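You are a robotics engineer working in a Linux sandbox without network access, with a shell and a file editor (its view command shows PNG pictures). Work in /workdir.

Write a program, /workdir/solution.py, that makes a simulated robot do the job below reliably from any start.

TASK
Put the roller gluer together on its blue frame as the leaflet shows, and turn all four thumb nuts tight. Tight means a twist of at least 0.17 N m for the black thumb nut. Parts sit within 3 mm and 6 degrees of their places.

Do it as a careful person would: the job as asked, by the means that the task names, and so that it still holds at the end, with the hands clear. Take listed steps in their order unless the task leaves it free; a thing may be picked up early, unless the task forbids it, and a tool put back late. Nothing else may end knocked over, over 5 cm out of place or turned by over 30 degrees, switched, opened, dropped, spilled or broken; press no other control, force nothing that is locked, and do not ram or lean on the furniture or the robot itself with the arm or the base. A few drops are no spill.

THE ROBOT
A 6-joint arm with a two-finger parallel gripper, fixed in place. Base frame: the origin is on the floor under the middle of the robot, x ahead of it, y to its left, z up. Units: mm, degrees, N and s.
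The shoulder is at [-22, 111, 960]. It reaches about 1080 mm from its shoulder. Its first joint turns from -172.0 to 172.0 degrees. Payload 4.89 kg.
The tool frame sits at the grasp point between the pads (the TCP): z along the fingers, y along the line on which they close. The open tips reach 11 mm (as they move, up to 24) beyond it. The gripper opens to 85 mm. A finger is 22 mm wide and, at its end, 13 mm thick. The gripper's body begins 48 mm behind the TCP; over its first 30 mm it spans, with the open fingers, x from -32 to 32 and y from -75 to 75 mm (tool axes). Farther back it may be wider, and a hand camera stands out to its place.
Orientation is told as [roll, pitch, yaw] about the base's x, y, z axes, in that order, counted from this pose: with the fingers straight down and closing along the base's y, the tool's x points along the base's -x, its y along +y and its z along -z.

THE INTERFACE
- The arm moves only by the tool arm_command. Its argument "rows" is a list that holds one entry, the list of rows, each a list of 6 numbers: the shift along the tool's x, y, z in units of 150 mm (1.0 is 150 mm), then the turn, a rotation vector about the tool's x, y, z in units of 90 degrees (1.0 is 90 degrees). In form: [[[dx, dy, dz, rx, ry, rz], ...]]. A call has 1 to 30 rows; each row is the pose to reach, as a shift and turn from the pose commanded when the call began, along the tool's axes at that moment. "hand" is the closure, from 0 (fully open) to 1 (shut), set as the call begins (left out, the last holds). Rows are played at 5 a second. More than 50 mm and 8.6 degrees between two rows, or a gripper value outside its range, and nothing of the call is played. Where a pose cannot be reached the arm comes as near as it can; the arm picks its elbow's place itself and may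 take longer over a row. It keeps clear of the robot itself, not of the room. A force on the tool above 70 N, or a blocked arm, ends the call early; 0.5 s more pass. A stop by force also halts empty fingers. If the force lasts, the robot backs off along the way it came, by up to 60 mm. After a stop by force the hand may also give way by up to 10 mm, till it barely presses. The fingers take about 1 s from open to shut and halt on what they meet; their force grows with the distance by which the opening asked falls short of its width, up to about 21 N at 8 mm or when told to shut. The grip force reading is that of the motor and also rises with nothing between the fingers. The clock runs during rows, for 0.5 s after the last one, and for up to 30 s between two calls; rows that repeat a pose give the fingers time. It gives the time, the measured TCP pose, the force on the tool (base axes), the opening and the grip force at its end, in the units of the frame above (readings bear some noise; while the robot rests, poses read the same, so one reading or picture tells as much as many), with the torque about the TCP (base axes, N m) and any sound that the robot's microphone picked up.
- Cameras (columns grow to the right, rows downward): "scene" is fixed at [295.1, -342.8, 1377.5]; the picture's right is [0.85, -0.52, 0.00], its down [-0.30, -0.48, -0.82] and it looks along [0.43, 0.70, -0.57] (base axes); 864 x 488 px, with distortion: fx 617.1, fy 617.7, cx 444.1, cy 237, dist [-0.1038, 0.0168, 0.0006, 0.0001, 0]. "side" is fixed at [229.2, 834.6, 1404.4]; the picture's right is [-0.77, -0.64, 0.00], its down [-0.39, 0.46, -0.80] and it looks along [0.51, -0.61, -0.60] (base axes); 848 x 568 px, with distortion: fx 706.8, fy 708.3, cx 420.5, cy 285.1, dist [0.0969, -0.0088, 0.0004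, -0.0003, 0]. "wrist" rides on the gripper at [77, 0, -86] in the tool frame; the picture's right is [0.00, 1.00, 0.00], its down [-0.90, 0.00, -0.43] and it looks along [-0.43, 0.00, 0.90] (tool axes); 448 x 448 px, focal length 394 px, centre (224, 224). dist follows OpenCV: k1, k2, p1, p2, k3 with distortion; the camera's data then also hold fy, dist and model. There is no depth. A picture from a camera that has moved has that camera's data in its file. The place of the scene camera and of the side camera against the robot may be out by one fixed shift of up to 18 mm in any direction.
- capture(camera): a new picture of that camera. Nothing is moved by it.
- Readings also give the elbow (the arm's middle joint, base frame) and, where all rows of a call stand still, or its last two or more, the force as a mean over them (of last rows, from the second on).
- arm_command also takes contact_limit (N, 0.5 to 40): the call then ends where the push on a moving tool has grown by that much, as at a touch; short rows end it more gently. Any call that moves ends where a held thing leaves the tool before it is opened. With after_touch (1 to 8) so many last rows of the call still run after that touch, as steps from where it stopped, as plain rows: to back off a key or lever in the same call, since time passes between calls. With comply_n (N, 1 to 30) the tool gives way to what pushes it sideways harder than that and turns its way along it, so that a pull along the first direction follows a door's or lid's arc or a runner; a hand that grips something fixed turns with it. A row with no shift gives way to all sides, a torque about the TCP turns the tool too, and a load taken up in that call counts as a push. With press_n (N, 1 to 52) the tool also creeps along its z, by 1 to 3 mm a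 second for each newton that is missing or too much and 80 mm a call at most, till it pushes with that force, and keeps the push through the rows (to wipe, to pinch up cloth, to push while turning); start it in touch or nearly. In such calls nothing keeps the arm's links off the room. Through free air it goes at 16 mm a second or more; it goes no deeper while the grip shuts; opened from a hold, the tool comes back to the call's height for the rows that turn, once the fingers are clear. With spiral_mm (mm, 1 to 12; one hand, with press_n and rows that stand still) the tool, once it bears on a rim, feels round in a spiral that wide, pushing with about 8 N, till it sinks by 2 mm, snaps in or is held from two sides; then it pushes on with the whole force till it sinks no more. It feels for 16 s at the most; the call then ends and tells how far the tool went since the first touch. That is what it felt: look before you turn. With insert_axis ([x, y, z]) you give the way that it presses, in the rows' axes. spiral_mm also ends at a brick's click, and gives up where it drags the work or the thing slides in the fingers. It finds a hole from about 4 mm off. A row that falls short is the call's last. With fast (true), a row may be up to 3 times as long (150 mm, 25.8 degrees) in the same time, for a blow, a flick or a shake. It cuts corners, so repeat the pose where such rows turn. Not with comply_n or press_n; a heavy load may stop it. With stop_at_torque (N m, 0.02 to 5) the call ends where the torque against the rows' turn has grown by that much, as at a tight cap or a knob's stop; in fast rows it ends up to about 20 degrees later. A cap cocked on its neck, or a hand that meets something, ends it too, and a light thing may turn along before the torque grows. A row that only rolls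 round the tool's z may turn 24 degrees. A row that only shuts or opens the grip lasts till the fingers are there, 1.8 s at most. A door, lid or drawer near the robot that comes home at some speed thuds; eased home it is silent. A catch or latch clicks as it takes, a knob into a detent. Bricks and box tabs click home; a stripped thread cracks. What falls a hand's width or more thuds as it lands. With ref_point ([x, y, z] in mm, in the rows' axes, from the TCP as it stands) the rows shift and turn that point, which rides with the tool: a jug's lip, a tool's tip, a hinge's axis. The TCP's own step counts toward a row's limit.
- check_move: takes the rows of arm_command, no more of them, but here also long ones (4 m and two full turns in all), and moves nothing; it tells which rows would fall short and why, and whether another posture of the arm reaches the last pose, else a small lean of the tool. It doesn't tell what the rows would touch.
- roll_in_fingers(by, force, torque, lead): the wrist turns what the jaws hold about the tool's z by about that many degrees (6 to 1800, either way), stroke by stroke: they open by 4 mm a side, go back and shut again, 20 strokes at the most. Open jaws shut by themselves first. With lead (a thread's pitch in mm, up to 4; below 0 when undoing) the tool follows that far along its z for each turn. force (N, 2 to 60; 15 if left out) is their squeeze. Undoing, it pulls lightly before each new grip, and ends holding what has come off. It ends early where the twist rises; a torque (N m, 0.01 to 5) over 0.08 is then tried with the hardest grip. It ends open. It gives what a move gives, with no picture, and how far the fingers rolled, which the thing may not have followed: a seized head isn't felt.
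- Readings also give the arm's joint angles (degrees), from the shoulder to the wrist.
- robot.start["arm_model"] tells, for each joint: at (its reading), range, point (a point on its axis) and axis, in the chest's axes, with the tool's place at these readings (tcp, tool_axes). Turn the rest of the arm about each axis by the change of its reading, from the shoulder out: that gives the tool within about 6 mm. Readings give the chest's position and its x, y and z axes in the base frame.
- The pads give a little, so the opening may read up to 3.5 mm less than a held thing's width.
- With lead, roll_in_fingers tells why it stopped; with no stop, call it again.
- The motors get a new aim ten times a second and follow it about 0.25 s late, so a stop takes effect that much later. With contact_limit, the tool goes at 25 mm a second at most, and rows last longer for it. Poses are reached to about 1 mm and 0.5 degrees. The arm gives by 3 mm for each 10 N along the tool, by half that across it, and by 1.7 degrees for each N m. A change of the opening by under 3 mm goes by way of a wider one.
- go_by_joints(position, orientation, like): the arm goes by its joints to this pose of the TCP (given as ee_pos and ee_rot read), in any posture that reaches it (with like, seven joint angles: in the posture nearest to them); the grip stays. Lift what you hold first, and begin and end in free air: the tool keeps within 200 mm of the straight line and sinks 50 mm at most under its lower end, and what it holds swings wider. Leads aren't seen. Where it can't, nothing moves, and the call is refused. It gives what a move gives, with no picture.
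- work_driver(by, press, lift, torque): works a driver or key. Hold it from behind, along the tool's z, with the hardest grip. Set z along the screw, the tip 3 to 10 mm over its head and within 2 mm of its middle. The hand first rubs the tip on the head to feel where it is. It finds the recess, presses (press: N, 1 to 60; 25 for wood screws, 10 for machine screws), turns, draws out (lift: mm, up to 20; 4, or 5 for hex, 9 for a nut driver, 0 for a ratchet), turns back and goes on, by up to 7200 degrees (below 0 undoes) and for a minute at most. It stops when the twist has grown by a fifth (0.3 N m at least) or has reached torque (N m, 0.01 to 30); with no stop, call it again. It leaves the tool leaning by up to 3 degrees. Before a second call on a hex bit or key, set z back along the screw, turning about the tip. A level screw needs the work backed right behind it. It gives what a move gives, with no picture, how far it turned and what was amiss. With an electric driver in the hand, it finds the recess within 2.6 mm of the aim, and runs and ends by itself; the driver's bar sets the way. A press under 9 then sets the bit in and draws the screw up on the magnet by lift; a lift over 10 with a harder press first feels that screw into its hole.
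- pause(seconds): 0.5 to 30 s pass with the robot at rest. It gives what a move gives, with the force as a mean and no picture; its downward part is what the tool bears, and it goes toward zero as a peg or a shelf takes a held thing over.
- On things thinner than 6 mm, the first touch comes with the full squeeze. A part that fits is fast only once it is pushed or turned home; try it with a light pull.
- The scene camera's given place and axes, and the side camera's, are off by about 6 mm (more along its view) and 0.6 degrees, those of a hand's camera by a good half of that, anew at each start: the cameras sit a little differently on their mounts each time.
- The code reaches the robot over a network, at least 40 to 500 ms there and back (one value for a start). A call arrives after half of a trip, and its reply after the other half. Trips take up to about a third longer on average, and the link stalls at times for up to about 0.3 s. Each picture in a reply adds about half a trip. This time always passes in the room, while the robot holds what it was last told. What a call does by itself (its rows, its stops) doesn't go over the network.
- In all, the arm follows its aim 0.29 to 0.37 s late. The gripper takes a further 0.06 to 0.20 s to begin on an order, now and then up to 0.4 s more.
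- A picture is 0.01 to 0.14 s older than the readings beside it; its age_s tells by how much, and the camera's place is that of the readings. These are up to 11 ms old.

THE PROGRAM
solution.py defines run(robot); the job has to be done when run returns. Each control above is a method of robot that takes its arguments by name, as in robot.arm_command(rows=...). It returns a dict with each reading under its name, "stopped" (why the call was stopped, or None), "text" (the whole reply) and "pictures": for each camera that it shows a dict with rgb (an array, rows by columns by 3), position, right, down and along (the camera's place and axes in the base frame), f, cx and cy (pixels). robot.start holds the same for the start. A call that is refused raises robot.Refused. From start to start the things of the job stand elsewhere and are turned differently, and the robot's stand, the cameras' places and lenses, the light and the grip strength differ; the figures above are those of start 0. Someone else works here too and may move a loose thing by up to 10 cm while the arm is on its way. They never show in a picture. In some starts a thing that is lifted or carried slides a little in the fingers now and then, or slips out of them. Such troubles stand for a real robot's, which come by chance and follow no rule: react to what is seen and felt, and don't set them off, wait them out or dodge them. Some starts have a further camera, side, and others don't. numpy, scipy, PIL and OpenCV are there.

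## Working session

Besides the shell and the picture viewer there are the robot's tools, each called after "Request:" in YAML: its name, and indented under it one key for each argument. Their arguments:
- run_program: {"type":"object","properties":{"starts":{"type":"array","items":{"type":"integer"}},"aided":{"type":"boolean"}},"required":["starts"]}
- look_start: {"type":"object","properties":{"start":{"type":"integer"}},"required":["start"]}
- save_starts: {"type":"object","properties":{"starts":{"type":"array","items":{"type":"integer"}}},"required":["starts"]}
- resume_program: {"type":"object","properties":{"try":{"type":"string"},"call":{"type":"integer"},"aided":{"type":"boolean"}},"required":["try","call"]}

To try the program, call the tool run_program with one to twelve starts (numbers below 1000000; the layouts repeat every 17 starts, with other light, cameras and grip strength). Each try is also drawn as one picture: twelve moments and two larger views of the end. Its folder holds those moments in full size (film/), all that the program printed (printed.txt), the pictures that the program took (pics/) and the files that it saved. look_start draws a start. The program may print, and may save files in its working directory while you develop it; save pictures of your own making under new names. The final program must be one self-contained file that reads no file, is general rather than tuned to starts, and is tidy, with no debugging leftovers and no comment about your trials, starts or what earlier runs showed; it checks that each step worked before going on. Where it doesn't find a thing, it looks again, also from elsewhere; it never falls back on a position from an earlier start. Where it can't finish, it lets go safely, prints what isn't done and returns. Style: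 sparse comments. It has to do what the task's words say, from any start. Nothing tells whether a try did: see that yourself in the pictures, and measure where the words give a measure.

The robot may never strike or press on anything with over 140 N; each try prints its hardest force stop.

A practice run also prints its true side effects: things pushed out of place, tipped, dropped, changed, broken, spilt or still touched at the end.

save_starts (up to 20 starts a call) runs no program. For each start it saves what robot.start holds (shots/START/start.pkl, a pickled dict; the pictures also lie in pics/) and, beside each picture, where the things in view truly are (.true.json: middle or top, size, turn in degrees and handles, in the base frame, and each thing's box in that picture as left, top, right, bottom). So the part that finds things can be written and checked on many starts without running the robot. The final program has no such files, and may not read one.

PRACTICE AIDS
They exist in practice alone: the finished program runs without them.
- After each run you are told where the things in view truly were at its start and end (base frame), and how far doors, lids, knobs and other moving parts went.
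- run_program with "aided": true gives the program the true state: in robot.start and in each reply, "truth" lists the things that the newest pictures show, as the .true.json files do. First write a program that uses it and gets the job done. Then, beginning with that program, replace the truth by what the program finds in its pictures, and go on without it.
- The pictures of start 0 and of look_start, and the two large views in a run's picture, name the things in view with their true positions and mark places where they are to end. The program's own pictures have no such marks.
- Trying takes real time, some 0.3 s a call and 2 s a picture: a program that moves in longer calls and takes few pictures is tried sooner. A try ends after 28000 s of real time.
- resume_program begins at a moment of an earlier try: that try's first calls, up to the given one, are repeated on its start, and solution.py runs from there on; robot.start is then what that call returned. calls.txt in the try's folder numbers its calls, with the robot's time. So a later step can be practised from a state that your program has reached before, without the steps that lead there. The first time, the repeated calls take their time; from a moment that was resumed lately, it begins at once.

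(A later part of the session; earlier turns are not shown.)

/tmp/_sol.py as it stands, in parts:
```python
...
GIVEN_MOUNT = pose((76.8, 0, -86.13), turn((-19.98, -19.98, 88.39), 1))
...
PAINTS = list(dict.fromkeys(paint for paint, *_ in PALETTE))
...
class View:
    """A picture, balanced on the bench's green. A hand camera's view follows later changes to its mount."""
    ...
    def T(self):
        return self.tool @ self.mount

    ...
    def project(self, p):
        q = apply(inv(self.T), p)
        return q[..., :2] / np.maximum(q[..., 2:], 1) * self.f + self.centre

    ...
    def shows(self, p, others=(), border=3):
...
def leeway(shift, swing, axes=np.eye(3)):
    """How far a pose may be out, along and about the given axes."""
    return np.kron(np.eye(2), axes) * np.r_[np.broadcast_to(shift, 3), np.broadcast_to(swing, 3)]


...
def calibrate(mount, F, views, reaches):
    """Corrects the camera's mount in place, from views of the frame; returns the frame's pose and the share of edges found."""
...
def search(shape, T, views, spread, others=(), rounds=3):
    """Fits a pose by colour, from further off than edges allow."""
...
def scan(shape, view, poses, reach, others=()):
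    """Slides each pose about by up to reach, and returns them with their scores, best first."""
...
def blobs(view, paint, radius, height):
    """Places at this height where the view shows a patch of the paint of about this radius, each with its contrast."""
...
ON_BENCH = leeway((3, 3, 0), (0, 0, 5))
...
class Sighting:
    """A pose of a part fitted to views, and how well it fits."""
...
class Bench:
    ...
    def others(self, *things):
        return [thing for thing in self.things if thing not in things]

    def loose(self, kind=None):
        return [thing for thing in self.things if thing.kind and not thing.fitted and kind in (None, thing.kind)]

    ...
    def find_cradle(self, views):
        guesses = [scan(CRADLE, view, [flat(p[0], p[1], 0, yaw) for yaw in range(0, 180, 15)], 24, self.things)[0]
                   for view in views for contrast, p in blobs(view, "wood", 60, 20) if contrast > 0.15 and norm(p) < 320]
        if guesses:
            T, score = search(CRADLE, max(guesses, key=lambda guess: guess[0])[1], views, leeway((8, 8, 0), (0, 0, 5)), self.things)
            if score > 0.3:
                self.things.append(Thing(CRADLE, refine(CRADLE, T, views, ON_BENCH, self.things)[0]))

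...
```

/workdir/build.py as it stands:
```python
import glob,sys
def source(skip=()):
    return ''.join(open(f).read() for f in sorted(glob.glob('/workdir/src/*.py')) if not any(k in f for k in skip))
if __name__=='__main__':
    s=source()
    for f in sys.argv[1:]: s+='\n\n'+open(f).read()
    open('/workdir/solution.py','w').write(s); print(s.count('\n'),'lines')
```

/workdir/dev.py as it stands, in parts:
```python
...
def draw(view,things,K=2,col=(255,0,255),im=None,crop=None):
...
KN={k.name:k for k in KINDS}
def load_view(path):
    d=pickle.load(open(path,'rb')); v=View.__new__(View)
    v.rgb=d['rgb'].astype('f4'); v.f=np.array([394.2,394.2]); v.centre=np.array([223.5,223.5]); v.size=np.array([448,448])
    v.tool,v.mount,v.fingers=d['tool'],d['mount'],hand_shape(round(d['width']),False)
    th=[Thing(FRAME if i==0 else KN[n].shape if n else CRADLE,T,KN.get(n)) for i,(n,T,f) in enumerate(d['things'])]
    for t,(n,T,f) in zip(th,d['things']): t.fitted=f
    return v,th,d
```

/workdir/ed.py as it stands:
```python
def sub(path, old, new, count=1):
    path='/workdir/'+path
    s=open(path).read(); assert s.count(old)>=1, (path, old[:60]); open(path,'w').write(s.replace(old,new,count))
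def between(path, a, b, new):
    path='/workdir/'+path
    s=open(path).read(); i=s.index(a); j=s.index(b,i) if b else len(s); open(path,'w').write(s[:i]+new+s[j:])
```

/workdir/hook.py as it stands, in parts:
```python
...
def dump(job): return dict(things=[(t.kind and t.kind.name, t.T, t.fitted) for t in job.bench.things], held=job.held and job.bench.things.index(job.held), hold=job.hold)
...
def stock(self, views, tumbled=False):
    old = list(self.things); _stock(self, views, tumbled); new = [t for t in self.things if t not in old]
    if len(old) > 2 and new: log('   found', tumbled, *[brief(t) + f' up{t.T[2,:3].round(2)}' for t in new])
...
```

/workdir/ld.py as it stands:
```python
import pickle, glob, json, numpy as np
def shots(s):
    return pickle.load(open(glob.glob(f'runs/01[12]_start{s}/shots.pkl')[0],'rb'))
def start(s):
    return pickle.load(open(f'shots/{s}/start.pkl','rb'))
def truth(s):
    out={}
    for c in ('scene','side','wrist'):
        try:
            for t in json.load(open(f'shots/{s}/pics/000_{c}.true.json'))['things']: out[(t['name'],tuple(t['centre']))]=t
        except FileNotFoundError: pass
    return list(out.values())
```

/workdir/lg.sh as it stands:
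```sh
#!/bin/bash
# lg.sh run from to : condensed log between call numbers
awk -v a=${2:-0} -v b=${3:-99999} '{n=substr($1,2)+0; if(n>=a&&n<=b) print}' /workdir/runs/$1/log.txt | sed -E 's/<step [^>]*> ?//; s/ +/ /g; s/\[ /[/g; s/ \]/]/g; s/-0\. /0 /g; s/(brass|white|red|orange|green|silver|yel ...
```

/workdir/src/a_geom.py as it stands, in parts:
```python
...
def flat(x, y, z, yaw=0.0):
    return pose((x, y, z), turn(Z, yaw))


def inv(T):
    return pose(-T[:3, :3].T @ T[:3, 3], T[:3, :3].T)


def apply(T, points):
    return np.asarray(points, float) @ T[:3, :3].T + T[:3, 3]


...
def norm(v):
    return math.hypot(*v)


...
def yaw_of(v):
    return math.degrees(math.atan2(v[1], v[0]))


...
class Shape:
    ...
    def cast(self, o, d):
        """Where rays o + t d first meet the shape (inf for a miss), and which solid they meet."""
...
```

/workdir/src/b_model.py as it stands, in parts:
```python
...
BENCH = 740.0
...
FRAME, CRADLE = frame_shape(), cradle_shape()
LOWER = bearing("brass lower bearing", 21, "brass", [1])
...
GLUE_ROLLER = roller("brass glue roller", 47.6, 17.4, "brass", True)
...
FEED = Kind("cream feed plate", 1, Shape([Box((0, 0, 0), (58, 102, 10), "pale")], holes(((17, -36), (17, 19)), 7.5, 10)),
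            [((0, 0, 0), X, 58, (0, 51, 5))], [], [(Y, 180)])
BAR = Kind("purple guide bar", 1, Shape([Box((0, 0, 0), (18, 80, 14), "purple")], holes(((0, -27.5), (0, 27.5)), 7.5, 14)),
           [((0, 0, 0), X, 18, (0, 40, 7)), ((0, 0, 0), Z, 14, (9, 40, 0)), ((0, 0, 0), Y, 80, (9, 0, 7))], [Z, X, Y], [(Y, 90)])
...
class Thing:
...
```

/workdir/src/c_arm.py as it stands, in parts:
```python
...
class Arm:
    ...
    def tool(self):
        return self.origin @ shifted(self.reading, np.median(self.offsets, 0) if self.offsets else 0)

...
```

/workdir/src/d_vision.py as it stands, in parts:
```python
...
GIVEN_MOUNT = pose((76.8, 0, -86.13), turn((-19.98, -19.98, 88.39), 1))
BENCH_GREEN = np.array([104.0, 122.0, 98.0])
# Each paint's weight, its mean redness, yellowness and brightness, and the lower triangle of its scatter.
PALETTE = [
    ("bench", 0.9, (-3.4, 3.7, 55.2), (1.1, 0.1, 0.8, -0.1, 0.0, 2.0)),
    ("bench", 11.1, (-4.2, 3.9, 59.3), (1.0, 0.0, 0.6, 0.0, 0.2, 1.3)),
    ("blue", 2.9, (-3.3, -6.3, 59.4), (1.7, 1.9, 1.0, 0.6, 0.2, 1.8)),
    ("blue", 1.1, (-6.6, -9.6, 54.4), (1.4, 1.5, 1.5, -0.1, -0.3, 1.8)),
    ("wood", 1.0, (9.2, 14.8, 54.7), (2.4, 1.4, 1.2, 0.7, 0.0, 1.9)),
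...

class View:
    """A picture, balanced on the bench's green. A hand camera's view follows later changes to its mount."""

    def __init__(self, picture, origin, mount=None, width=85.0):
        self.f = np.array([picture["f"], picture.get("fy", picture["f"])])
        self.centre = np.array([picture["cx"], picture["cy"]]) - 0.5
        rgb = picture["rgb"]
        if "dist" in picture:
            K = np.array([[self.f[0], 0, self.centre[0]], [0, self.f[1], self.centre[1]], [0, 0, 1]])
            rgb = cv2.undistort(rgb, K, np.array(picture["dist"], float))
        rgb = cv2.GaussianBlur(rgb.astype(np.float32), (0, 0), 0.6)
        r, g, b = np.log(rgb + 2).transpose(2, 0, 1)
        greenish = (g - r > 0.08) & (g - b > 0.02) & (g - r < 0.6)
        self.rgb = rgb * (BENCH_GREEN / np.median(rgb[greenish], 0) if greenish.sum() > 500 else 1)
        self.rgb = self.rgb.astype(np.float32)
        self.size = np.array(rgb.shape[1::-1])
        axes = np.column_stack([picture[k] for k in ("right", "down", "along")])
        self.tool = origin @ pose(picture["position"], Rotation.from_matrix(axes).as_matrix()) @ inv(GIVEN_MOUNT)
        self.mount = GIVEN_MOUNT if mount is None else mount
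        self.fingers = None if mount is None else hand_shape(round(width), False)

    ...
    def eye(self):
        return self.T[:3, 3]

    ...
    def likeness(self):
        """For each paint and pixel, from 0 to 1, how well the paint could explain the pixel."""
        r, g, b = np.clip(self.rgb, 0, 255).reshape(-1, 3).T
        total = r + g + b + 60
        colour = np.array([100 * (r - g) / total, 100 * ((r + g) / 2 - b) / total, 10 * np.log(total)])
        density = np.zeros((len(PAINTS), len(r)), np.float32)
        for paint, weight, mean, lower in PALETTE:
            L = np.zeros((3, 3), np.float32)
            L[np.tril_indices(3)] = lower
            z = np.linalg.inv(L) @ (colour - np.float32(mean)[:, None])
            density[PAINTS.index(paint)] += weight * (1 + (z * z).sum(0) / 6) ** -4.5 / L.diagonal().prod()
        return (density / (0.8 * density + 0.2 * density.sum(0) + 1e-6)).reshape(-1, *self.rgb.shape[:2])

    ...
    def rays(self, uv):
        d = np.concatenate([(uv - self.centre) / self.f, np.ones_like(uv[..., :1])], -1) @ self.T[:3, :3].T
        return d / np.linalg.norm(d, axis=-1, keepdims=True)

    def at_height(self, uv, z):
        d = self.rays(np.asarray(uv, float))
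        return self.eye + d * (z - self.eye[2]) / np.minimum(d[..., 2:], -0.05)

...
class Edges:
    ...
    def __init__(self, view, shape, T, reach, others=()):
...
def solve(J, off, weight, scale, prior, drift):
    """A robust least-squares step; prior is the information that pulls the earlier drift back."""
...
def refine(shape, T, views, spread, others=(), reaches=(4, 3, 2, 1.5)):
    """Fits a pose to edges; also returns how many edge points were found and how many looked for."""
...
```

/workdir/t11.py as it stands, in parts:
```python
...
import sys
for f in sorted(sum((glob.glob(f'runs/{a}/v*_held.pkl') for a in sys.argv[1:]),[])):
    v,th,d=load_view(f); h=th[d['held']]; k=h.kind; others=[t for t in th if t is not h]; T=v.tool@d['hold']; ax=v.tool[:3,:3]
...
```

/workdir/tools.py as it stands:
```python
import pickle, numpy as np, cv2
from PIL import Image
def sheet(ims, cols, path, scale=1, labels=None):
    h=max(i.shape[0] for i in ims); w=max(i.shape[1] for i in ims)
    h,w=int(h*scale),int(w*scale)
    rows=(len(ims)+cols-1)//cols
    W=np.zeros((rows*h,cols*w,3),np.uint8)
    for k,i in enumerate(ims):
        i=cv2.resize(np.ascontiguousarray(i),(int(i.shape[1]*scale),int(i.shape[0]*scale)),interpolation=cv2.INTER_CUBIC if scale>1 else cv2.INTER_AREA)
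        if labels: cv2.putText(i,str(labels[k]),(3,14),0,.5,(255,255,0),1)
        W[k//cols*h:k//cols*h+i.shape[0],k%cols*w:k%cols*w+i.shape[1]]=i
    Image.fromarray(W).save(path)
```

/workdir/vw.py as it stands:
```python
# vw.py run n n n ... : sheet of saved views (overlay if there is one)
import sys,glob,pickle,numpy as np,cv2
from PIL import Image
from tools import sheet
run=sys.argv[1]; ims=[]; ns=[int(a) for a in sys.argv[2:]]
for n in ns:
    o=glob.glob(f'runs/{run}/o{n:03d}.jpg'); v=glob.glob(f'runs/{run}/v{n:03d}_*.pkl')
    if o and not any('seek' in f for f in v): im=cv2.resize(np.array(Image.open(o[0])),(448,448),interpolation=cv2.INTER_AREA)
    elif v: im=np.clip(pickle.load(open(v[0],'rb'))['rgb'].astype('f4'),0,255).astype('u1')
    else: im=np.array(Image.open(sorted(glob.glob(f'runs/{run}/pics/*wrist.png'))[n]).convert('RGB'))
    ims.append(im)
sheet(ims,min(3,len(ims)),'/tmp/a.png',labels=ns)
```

```bash
cd /workdir
cat > x.py <<'EOF'
from dev import *
ims=[]
for f in ('runs/019_start29/v038_held.pkl','runs/019_start19/v013_seek.pkl','runs/019_start19/v019_seek.pkl'):
    v,th,d=load_view(f); ims.append(np.clip(v.rgb,0,255).astype('u1'))
    L=v.likeness; ims.append((np.dstack([L[PAINTS.index('pale')],L[0],L[1]])*255).astype('u1'))
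sheet(ims[::2]+ims[1::2],3,'/tmp/a.png')
EOF
python x.py; cat pal.py | head -60
```

```text
import pickle,numpy as np
L=pickle.load(open('labels.pkl','rb')); rng=np.random.default_rng(0)
L['pale']=np.concatenate([L[k][:30000] for k in('steel','white','cream')]); L={k:v[rng.permutation(len(v))] for k,v in L.items()}
def feat(v):
    v=v.clip(0,255)
    s=v.sum(-1)+60; return np.stack([100*(v[:,0]-v[:,1])/s,100*((v[:,0]+v[:,1])/2-v[:,2])/s,10*np.log(s)],-1)
N=dict(bench=2,blue=2,wood=2,pale=3,black=1,brass=3,yellow=2,orange=1,red=1,green=1,purple=1); nu=6
out='PALETTE = [\n'
for k,n in N.items():
    x=feat(L[k].astype(float))[:20000]; ax=np.linalg.svd(x-x.mean(0),full_matrices=False)[2][0]; q=x@ax
    r=np.eye(n)[np.minimum((np.argsort(np.argsort(q))*n)//len(x),n-1)]; u=np.ones_like(r)
    for it in range(60):
        P=[];U=[];M=[]
        for j in range(n):
            w=r[:,j]*u[:,j]; m=w@x/w.sum(); d=x-m; C=(d*w[:,None]).T@d/r[:,j].sum()+np.diag([.35,.45,.5])**2
            Lc=np.linalg.cholesky(C); z=(np.linalg.solve(Lc,d.T)**2).sum(0); P.append(r[:,j].mean()*(1+z/nu)**(-(nu+3)/2)/np.diag(Lc).prod()); U.append((nu+3)/(nu+z)); M.append((m,Lc))
        r=np.array(P).T; r/=r.sum(1,keepdims=True); u=np.array(U).T
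    for (m,Lc),w in zip(M,r.mean(0)):
        out+=f'    ("{k}", {round(float(w)*dict(bench=12,blue=4,wood=4).get(k,1),1)}, {tuple(float(round(v,1)) for v in m)}, {tuple(float(round(v,1))+0. for v in Lc[np.tril_indices(3)])}),\n'; print(k,round(w,2),end='; ')
out+=']\n'; print(out); open('palette.txt','w').write(out)

t=open('src/d_vision.py').read(); a=t.index('PALETTE = ['); b=t.index('PAINTS ='); open('src/d_vision.py','w').write(t[:a]+out+t[b:])
```

View /tmp/a.png

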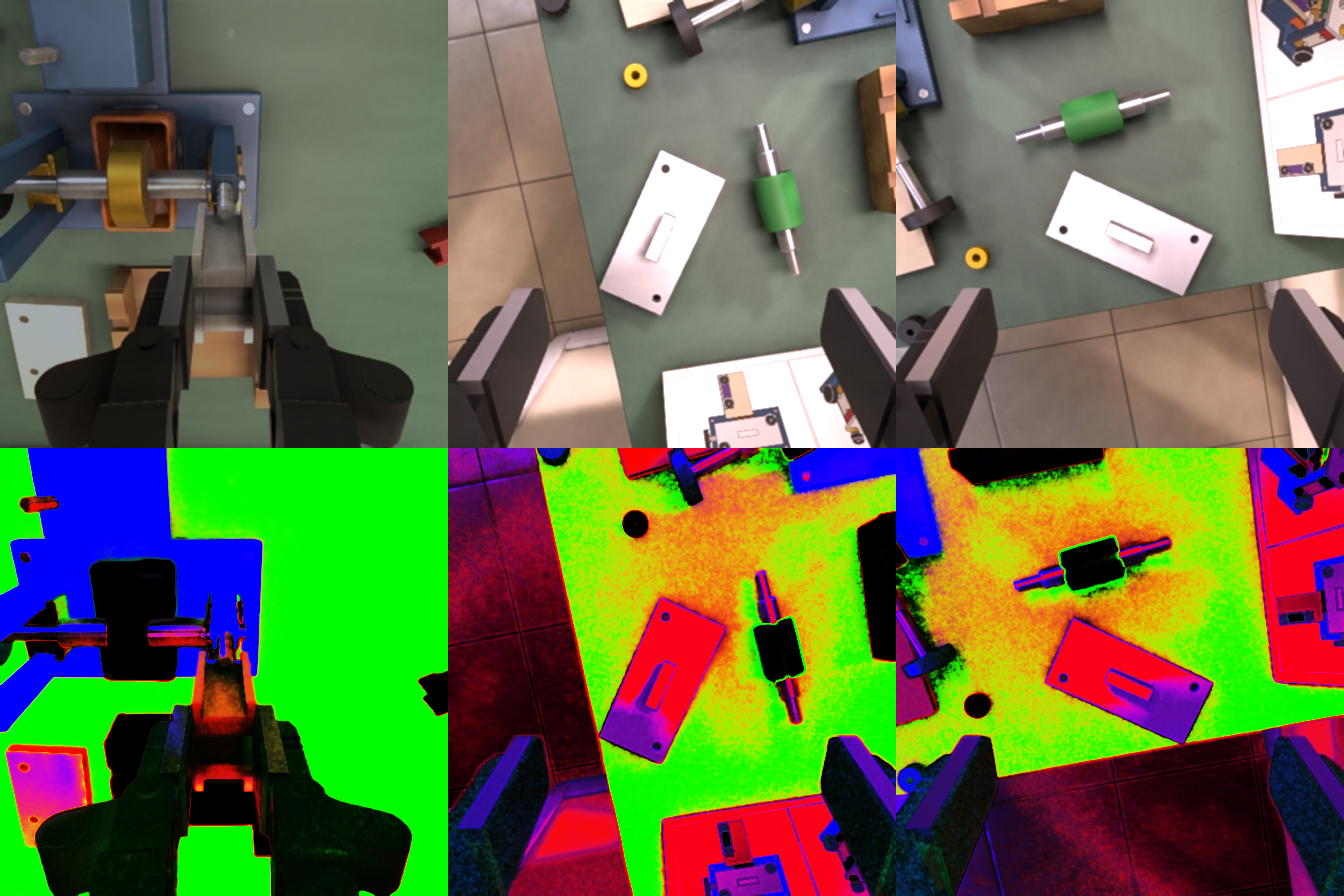

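```bash
cd /workdir && ls runs/019_start19/pics | sed -n 7,12p; cat runs/019_start19/pics/002_wrist.json; echo; cat > sv2.py <<'EOF'
# survey sets (raw pictures) from runs; frame pose + mount cached
from dev import *
from PIL import Image
import os
def raw(run):
    fs=sorted(glob.glob(f'runs/{run}/pics/*_wrist.json'))[1:]; out=[]
    for f in fs:
        j=json.load(open(f)); j['rgb']=np.array(Image.open(f[:-5]+'.png').convert('RGB')); out.append(j)
    return out
def pics(name):
    if isinstance(name,int): return [p for n,p,T,w in ld.shots(name)]
    return raw(name)[:10]
def setup(name):
    P=pics(name); c=f'cache/{name}.pkl'; mount=GIVEN_MOUNT.copy(); V=[View(p,flat(0,0,-BENCH),mount,85) for p in P]
    if os.path.exists(c): F,m=pickle.load(open(c,'rb')); mount[:]=m
    else:
        p=max(blobs(V[0],'blue',75,30),key=lambda b:b[0])[1]
        g=scan(FRAME,V[0],[flat(p[0],p[1],0,a)@flat(0,25,0) for a in range(0,360,15)],24)
        F,sc=search(FRAME,g[0][1],V[:5],leeway((5,5,3),(0,0,4)))
        F,su=calibrate(mount,F,V[:5],(8,6,4,3,2)); F,su=calibrate(mount,F,V,(4,3,2,2,1.5,1.5)); pickle.dump((F,mount),open(c,'wb'))
    for v in V: v.tool=inv(F)@v.tool
    return V,flat(0,0,BENCH)@F
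def layout(name): return name%17 if isinstance(name,int) else int(name.split('start')[1])%17
def sets(): return list(range(17))+[os.path.basename(d) for d in sorted(glob.glob('runs/*')) if os.path.exists(d+'/log.txt') and int(os.path.basename(d)[:3])>=19 and os.path.exists(d+'/truth0.pkl')]
if __name__=='__main__':
    import sys
    for name in eval(sys.argv[1]):
        V,F=setup(name); t=time.time(); B=Bench(); B.find_cradle(V); B.stock(V); t=time.time()-t; msg=[]
        for tr in ld.truth(layout(name)):
            k=KN[tr['name']]; c=apply(inv(F),tr['centre']); cand=B.loose(k)
            if not cand: msg.append('MISSING '+k.name); continue
            th=min(cand,key=lambda x:norm(x.T[:3,3]-c)); e=norm(apply(th.T,(13.5*(k is GLUE_ROLLER),0,0))-c); per=360 if k in(GLUE_ROLLER,FEED) else 180
            ya=0 if k.spin is Z else (yaw_of((F@th.T)[:,0])-tr['yaw']+per/2)%per-per/2
            if e>2.7 or abs(ya)>3: msg.append(f'{k.name} off {e:.1f} yaw {ya:.0f}')
        S=[Sighting(th.kind,th.T,V,ON_BENCH,B.others(th),(1.5,)) for th in B.loose()]
        if len(B.things)==20 and not msg: pickle.dump([(th.kind and th.kind.name,th.T) for th in B.things],open(f'cache/things{layout(name)}.pkl','wb'))
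        print(name,len(B.things),msg,[(th.kind.name.split()[-2],np.round([x.colour,x.edges,x.ground],2).tolist()) for x,th in sorted(zip(S,B.loose()),key=lambda a:a[0].merit)[:1]],round(t),flush=True)
EOF
mkdir -p cache; export OMP_NUM_THREADS=1; (python sv2.py 'sets()[0::2]' > /tmp/o1 2>&1 &  python sv2.py 'sets()[1::2]' > /tmp/o2 2>&1; wait); cat /tmp/o1 /tmp/o2
```

```text
002_wrist.json
002_wrist.png
005_wrist.json
005_wrist.png
007_wrist.json
007_wrist.png
{"position": [467.2, 180.5, 1124.7], "right": [-0.1094, 0.9939, -0.0022], "down": [0.9772, 0.108, 0.1829], "along": [0.1821, 0.0179, -0.9832], "f": 394.2, "cx": 224.0, "cy": 224.0, "age_s": 0.03}
0 20 [] [('thumb', [0.45, 0.5, 0.55])] 29
2 18 ['yellow rubber buffer off 183.1 yaw 0', 'black thumb nut off 105.1 yaw 0'] [('top', [0.63, 0.66, 0.57])] 16
4 18 ['brass lower bearing off 98.9 yaw -4', 'red top bearing off 161.0 yaw -83'] [('bridge', [0.62, 0.71, 0.78])] 21
6 20 ['purple guide bar off 9.1 yaw 0'] [('press', [0.55, 0.6, 0.85])] 25
8 19 ['MISSING brass glue roller', 'cream feed plate off 3.6 yaw 0'] [('thumb', [0.49, 0.57, 0.57])] 25
10 20 [] [('thumb', [0.61, 0.68, 0.7])] 23
12 20 [] [('middle', [0.59, 0.68, 0.75])] 24
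14 20 [] [('feed', [0.67, 0.71, 0.78])] 20
16 20 [] [('middle', [0.63, 0.77, 0.81])] 18
019_start20 20 [] [('glue', [0.67, 0.94, 0.94])] 12
019_start29 19 ['brass lower bearing off 143.7 yaw -20', 'silver bridge plate off 3.7 yaw 0'] [('bridge', [0.58, 0.68, 0.86])] 34
1 18 ['white middle bearing off 419.6 yaw -16', 'black thumb nut off 63.1 yaw 0'] [('thumb', [0.57, 0.68, 0.65])] 26
3 19 ['white middle bearing off 350.1 yaw -65'] [('thumb', [0.58, 0.68, 0.68])] 22
5 19 ['white middle bearing off 314.4 yaw 83'] [('rubber', [0.45, 0.5, 0.52])] 32
7 19 ['brass lower bearing off 114.1 yaw -67'] [('thumb', [0.59, 0.71, 0.59])] 30
9 19 ['MISSING purple guide bar'] [('middle', [0.62, 0.74, 0.9])] 26
11 19 ['white middle bearing off 354.8 yaw 2'] [('glue', [0.48, 0.81, 0.88])] 29
13 20 [] [('bridge', [0.62, 0.67, 0.78])] 25
15 18 ['brass lower bearing off 280.3 yaw -9', 'black thumb nut off 88.4 yaw 0'] [('top', [0.63, 0.57, 0.63])] 20
019_start19 19 ['MISSING silver bridge plate', 'purple guide bar off 5.9 yaw -0'] [('middle', [0.44, 0.93, 0.83])] 27
019_start24 20 [] [('feed', [0.7, 0.88, 0.87])] 19
```

```bash
cd /workdir && python -c "
import ld
print([(n,w) for n,p,T,w in ld.shots(2)])"; git status 2>/dev/null | head -1; OMP_NUM_THREADS=1 python t4.py '[2]'
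```

```text
[('first', 85.1), ('cal0', 51.2), ('cal1', 34.3), ('cal2', 51.1), ('cal3', 34.4), ('sur0', 85.0), ('sur1', 85.0), ('sur2', 85.0), ('sur3', 85.0), ('sur4', 85.0)]
2 [0.79 0.88 0.91 0.95] [574.1 204.9 740.1] 18 [] worst [('pale', [0.81, 0.83, 0.94, 1.0]), ('brass', [0.71, 0.93, 0.94, 0.9])] 4.5 11.6
```

```bash
cd /workdir && rm -f cache/* && python - <<'EOF'
from ed import *
sub('sv2.py',"return [p for n,p,T,w in ld.shots(name)]","return [dict(p,w=w) for n,p,T,w in ld.shots(name)]")
sub('sv2.py',"mount,85) for","mount,p.get('w',85)) for")
EOF
export OMP_NUM_THREADS=1; (python sv2.py 'sets()[0::2]' > /tmp/o1 2>&1 &  python sv2.py 'sets()[1::2]' > /tmp/o2 2>&1; wait); cat /tmp/o1 /tmp/o2 | grep -v ' 20 \[\]'; ls cache/things* | wc -l
cat > x.py <<'EOF'
from sv2 import *
for name in sets():
    V,F=setup(name); th=[Thing(FRAME if i==0 else KN[n].shape if n else CRADLE,T,KN.get(n)) for i,(n,T) in enumerate(pickle.load(open(f'cache/things{layout(name)}.pkl','rb')))]
    cells=np.array([(x,y,0.) for x in range(-200,220,6) for y in range(-120,240,6)]); out=[];sp=[]
    for v,p in zip(V,pics(name)):
        uv=v.project(cells[v.shows(cells,th)]).astype(int); c=cv2.GaussianBlur(p['rgb'].astype('f4'),(0,0),1.5)[uv[:,1],uv[:,0]]; L=np.log(c+2); out.append([np.median(L[:,1]-L[:,0]),np.median(L[:,1]-L[:,2]),np.median(c[:,1])]); sp.append(np.percentile(L[:,1]-L[:,0],[10,90]))
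    o=np.array(out); print(name,o.min(0),o.max(0),np.diff(sp).max().round(2))
EOF
python x.py
```

```text
6 19 ['MISSING purple guide bar'] [('glue', [0.65, 0.94, 0.76])] 14
8 19 ['MISSING brass glue roller'] [('feed', [0.66, 0.77, 0.8])] 20
019_start29 19 ['brass lower bearing off 143.7 yaw -20', 'silver bridge plate off 3.7 yaw 0'] [('bridge', [0.58, 0.68, 0.86])] 33
019_start19 19 ['MISSING silver bridge plate', 'purple guide bar off 5.9 yaw -0'] [('middle', [0.44, 0.93, 0.83])] 26
15
0 [  0.11   0.26 116.44] [  0.16   0.28 148.56] 0.19
1 [  0.16   0.1  125.04] [  0.22   0.15 159.13] 0.15
2 [ 0.11  0.24 89.02] [  0.17   0.27 109.65] 0.1
3 [  0.13   0.13 124.12] [  0.19   0.15 167.7 ] 0.14
4 [ 0.07  0.27 99.78] [  0.14   0.3  113.34] 0.11
5 [  0.07   0.24 117.79] [  0.13   0.27 138.55] 0.11Traceback (most recent call last):
  File "/workdir/x.py", line 3, in <module>
    V,F=setup(name); th=[Thing(FRAME if i==0 else KN[n].shape if n else CRADLE,T,KN.get(n)) for i,(n,T) in enumerate(pickle.load(open(f'cache/things{layout(name)}.pkl','rb')))]
                                                                                                                                 ~~~~^^^^^^^^^^^^^^^^^^^^^^^^^^^^^^^^^^^^^^^^
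FileNotFoundError: [Errno 2] No such file or directory: 'cache/things6.pkl'
```

```bash
cd /workdir && cat > x.py <<'EOF'
from sv2 import *
ims=[]
for name,kn,i in ((6,BAR,0),(8,GLUE_ROLLER,0),('019_start29',LOWER,0),('019_start19',BAR,0)):
    V,F=setup(name); tr=[t for t in ld.truth(layout(name)) if t['name']==kn.name]; 
    tr=tr[0] if kn is not LOWER else min(tr,key=lambda t:norm(np.array(t['centre'][:2])-(831,410)))
    c=apply(inv(F),tr['centre']); print(name,c,tr['yaw'])
    B=Bench(); B.find_cradle(V); print(' cradle',B.things[1].T[:3,3])
    vs=sorted(V,key=lambda v:norm(v.project(c)-v.centre)+1000*(1-v.shows(c[None],B.things)[0]))[:3]
    for v in vs: ims.append(draw(v,[],K=2,crop=(c,70)))
sheet(ims,6,'/tmp/a.png',scale=.8)
EOF
python x.py
```

```text
6 [ 38.4  235.74   7.08] 18.0
 cradle [-33.65 120.22   0.  ]
8 [101.05 154.33  32.4 ] -178.0
 cradle [-29.92 134.93  -0.  ]
019_start29 [-54.71  56.     9.88] 4.0
 cradle [-30.07 135.19   0.  ]
019_start19 [-191.25  147.85    7.53] -80.0
 cradle [-21.52 138.82  -0.  ]
```

View /tmp/a.png

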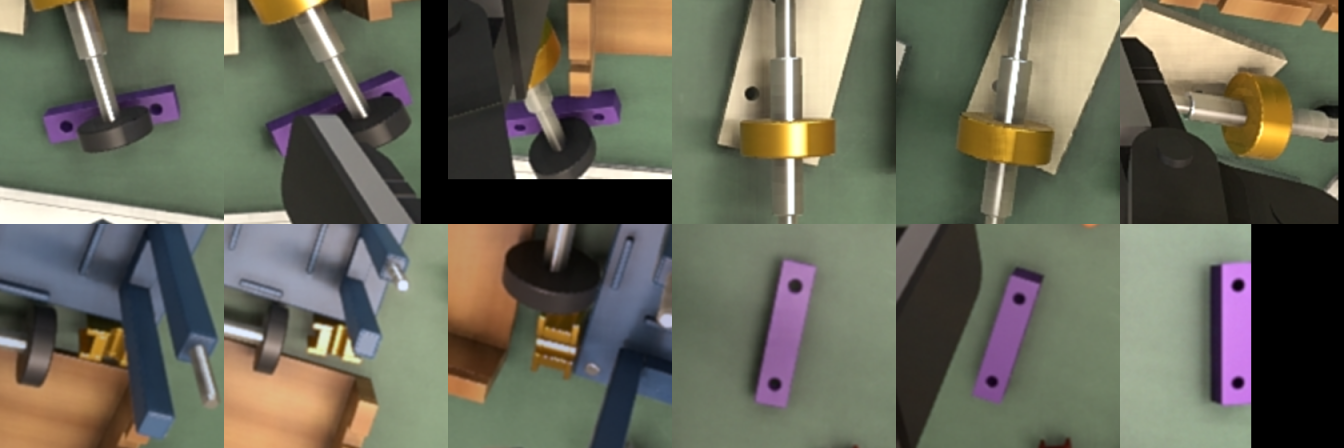

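```bash
cd /workdir && python - <<'EOF'
from ed import *
d='src/d_vision.py'
between(d,'class View:','    def __init__(self, picture','''def balanced(rgb):
    """The picture with its colours scaled so that the bench, where it does not shine, has its usual green."""
    for _ in range(3):
        pixels = rgb[::3, ::3].reshape(-1, 3)
        r, g, b = np.log(pixels + 2).T
        greenish = (g - r > 0.04) & (g - b > 0.02) & (g - r < 0.45)
        if greenish.sum() > 100:
            rgb = rgb * (BENCH_GREEN / np.median(pixels[greenish & (g - r >= np.median((g - r)[greenish]))], 0))
    return rgb.astype(np.float32)


def features(rgb):
    r, g, b = np.moveaxis(np.clip(rgb, 0, 255), -1, 0)
    total = r + g + b + 60
    return np.array([100 * (r - g) / total, 100 * ((r + g) / 2 - b) / total, 10 * np.log(total)])


def sheen(colour):
    """How the bench's colour strays from the usual one across the picture, as a smooth surface."""
    small = colour[:, 4::8, 4::8] - features(BENCH_GREEN)[:, None, None]
    v, u = np.meshgrid(*(np.linspace(-1, 1, n) for n in small.shape[1:]), indexing="ij")
    terms = np.array([(u ** i * v ** j).ravel() for i in range(5) for j in range(5 - i)]).T
    stray = small.reshape(3, -1).T
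    fit = np.zeros_like(stray)
    for scale in (1.5, 1.2, 1.0, 0.8, 0.8):
        weight = np.exp(-(((stray - fit) / (scale, 0.8 * scale, 1.5 * scale)) ** 2).sum(1) / 2)[:, None]
        fit = terms @ np.linalg.solve(terms.T @ (weight * terms) + 3 * np.eye(terms.shape[1]), terms.T @ (weight * stray))
    fit = np.clip(fit, (-2, -2, -3), (3.6, 2, 3)).T.reshape(small.shape).astype(np.float32)
    return np.array([cv2.resize(plane, colour.shape[:0:-1]) for plane in fit])


class View:
    """A picture and its camera. A hand camera's view follows later changes to its mount."""

''')
between(d,'        rgb = cv2.GaussianBlur(rgb.astype','        self.size =','''        self.rgb = balanced(cv2.GaussianBlur(rgb.astype(np.float32), (0, 0), 0.6))
''')
between(d,'        r, g, b = np.clip(self.rgb, 0, 255)','        return (density','''        colour = features(self.rgb)
        colour, matt = colour.reshape(3, -1), (colour - sheen(colour)).reshape(3, -1)
        density = np.zeros((len(PAINTS), colour.shape[1]), np.float32)
        for paint, weight, mean, lower in PALETTE:
            L = np.zeros((3, 3), np.float32)
            L[np.tril_indices(3)] = lower
            z = np.linalg.inv(L) @ ((matt if paint == "bench" else colour) - np.float32(mean)[:, None])
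            density[PAINTS.index(paint)] += weight * (1 + (z * z).sum(0) / 6) ** -4.5 / L.diagonal().prod()
''')
sub(d,'np.array([104.0, 122.0, 98.0])','np.array([100.0, 121.0, 96.0])')
sub('dev.py',"v.rgb=d['rgb'].astype('f4');","v.rgb=balanced(d['rgb'].astype('f4'));")
EOF
cat > pal2.py <<'EOF'
# retrain the palette from survey sets + close views of runs
from sv2 import *
import sys
rng=np.random.default_rng(0)
def label(v,th,out,tag,only=None):
    g=np.stack(np.meshgrid(np.arange(1,448,2.),np.arange(1,448,2.)),-1); d=v.rays(g); depth=np.full(g.shape[:2],np.inf); lab=np.full(g.shape[:2],-1); who=lab.copy()
    for n,t in enumerate([Thing(v.fingers,v.tool)]+th):
        dd,w=t.shape.cast(apply(inv(t.T),v.eye),d@t.T[:3,:3]); m=dd<depth; depth[m]=dd[m]; who[m]=n-1
        lab[m]=-2 if n==0 else np.array([PAINTS.index(s.paint) for s in t.shape.solids])[w[m]]
    p=v.at_height(g,0); lab[(lab==-1)&(p[...,0]>-200)&(p[...,0]<230)&(p[...,1]>-110)&(p[...,1]<240)]=0
    c=features(v.rgb); matt=(c-sheen(c))[:,1::2,1::2]; c=c[:,1::2,1::2]; fing=cv2.dilate((lab==-2).astype('u1'),np.ones((7,7)))>0
    for k,name in enumerate(PAINTS):
        for n in np.unique(who[lab==k]):
            if only is not None and k>2 and n!=only: continue
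            m=(cv2.erode(((lab==k)&(who==n)).astype('u1'),np.ones((3,3)))>0)&~fing; x=(matt if k==0 else c)[:,m].T
            if len(x)>6: out.setdefault(name,[]).append(x[rng.integers(len(x),size=300 if k==0 else 100 if only is not None else 25)])
if sys.argv[1]=='collect':
    out={}
    for name in sets():
        f=f'cache/things{layout(name)}.pkl'
        if not os.path.exists(f): continue
        V,F=setup(name); th=[Thing(FRAME if i==0 else KN[n].shape if n else CRADLE,T,KN.get(n)) for i,(n,T) in enumerate(pickle.load(open(f,'rb')))]
        for v in V[::1 if isinstance(name,str) else 2]: label(v,th,out,name)
    for run in sorted(glob.glob('runs/*')):
        if int(run[5:8])<15 or run[5:8]=='016': continue
        last=None
        for f in sorted(glob.glob(run+'/v*_held.pkl')+glob.glob(run+'/v*_follow.pkl')):
            v,th,d=load_view(f); i=d['held'] if 'held' in f else d['index']
            if (i,'held' in f)==last or th[i].kind is None: continue
            last=i,'held' in f
            if 'held' in f: th[i].T=v.tool@d['hold']
            T,a,b=refine(th[i].shape,th[i].T,[v],leeway(1.5,1),[t for t in th if t is not th[i]])
            if a>.65*max(b,20): th[i].T=T; label(v,th,out,f,i)
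    pickle.dump({k:np.concatenate(x) for k,x in out.items()},open('labels2.pkl','wb'))
L=pickle.load(open('labels2.pkl','rb')); L={k:v[rng.permutation(len(v))] for k,v in L.items()}
N=dict(bench=2,blue=2,wood=2,pale=4,black=2,brass=3,yellow=2,orange=1,red=1,green=1,purple=1); nu=6
out='PALETTE = [\n'
for k,n in N.items():
    x=L[k].astype(float)[:30000]; ax=np.linalg.svd(x-x.mean(0),full_matrices=False)[2][0]; q=x@ax
    r=np.eye(n)[np.minimum((np.argsort(np.argsort(q))*n)//len(x),n-1)]; u=np.ones_like(r)
    for it in range(60):
        P=[];U=[];M=[]
        for j in range(n):
            w=r[:,j]*u[:,j]; m=w@x/w.sum(); d=x-m; C=(d*w[:,None]).T@d/r[:,j].sum()+np.diag([.35,.45,.5] if k=='bench' else [.7,.7,.6])**2
            Lc=np.linalg.cholesky(C); z=(np.linalg.solve(Lc,d.T)**2).sum(0); P.append(r[:,j].mean()*(1+z/nu)**(-(nu+3)/2)/np.diag(Lc).prod()); U.append((nu+3)/(nu+z)); M.append((m,Lc))
        r=np.array(P).T; r/=r.sum(1,keepdims=True); u=np.array(U).T
    for (m,Lc),w in zip(M,r.mean(0)):
        out+=f'    ("{k}", {round(float(w)*dict(bench=12,blue=4,wood=3,pale=1.5).get(k,1),2)}, {tuple(float(round(v,1))+0. for v in m)}, {tuple(float(round(v,1))+0. for v in Lc[np.tril_indices(3)])}),\n'
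out+=']\n'; print(out)
t=open('src/d_vision.py').read(); a=t.index('PALETTE = ['); b=t.index('PAINTS ='); open('src/d_vision.py','w').write(t[:a]+out+t[b:])
EOF
time OMP_NUM_THREADS=1 python pal2.py collect
cat > x.py <<'EOF'
from dev import *
ims=[]
for f in ('runs/019_start29/v038_held.pkl','runs/019_start19/v013_seek.pkl','runs/019_start19/v011_seek.pkl'):
    v,th,d=load_view(f); ims.append(np.clip(v.rgb,0,255).astype('u1'))
    L=v.likeness; ims.append((np.dstack([L[PAINTS.index('pale')],L[0],L[PAINTS.index('black')]])*255).astype('u1'))
sheet(ims[::2]+ims[1::2],3,'/tmp/a.png',scale=.8)
EOF
python x.py
```

```text
PALETTE = [
    ("bench", 11.27, (-5.5, 3.8, 59.3), (0.5, 0.0, 0.5, -0.2, 0.0, 0.8)),
    ("bench", 0.73, (-5.0, 3.7, 55.2), (1.1, 0.1, 0.8, 0.0, -0.1, 1.7)),
    ("blue", 0.98, (-5.2, -7.9, 52.9), (2.3, 2.0, 1.7, -0.3, -0.1, 2.4)),
    ("blue", 3.02, (-4.4, -7.3, 58.4), (2.4, 2.7, 1.5, 1.1, 0.3, 2.6)),
    ("wood", 2.32, (10.8, 15.5, 60.7), (1.7, 1.1, 1.4, -0.4, 0.1, 2.0)),
    ("wood", 0.68, (9.6, 15.6, 54.3), (3.1, 2.2, 1.5, 0.7, 0.1, 2.0)),
    ("pale", 0.02, (-1.5, 3.3, 56.2), (2.0, 0.1, 1.7, 0.5, 0.0, 1.7)),
    ("pale", 0.72, (1.1, 3.9, 60.0), (1.6, 1.3, 1.6, 0.2, -0.2, 2.7)),
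    ("pale", 0.47, (1.3, 4.0, 64.9), (1.4, 1.2, 1.9, -0.1, 0.2, 1.5)),
    ("pale", 0.28, (-0.8, -0.2, 65.9), (1.5, 1.3, 1.9, 0.6, 0.0, 1.3)),
    ("black", 0.2, (1.0, 2.9, 48.7), (2.0, 1.4, 2.0, 0.1, 0.5, 2.0)),
    ("black", 0.8, (1.6, 2.6, 55.2), (1.2, 0.5, 1.2, 1.0, 0.4, 3.0)),
    ("brass", 0.6, (10.8, 27.5, 58.0), (2.5, 2.0, 2.1, -1.2, 0.3, 2.7)),
    ("brass", 0.24, (4.5, 21.6, 52.5), (3.0, 1.1, 4.3, 0.8, -0.3, 1.8)),
    ("brass", 0.16, (0.7, 8.7, 64.5), (2.6, 5.8, 5.0, -0.7, -0.3, 1.7)),
    ("yellow", 0.28, (8.9, 32.0, 57.3), (2.3, 1.5, 2.9, -1.0, 1.1, 2.5)),
    ("yellow", 0.72, (4.9, 27.1, 63.4), (3.1, 3.7, 2.8, -0.5, 0.0, 1.1)),
    ("orange", 1.0, (22.7, 24.6, 58.0), (5.1, 5.3, 3.0, -0.9, 0.1, 3.4)),
    ("red", 1.0, (33.7, 19.3, 57.3), (6.7, 3.4, 1.1, -0.3, -1.1, 3.7)),
    ("green", 1.0, (-18.5, 10.6, 57.0), (2.6, -0.7, 1.1, 0.2, 0.1, 2.3)),
    ("purple", 1.0, (10.4, -10.0, 59.9), (1.8, -1.3, 1.5, -0.1, 1.0, 2.4)),
]

real	1m35.659s
user	1m33.698s
sys	0m0.781s
```

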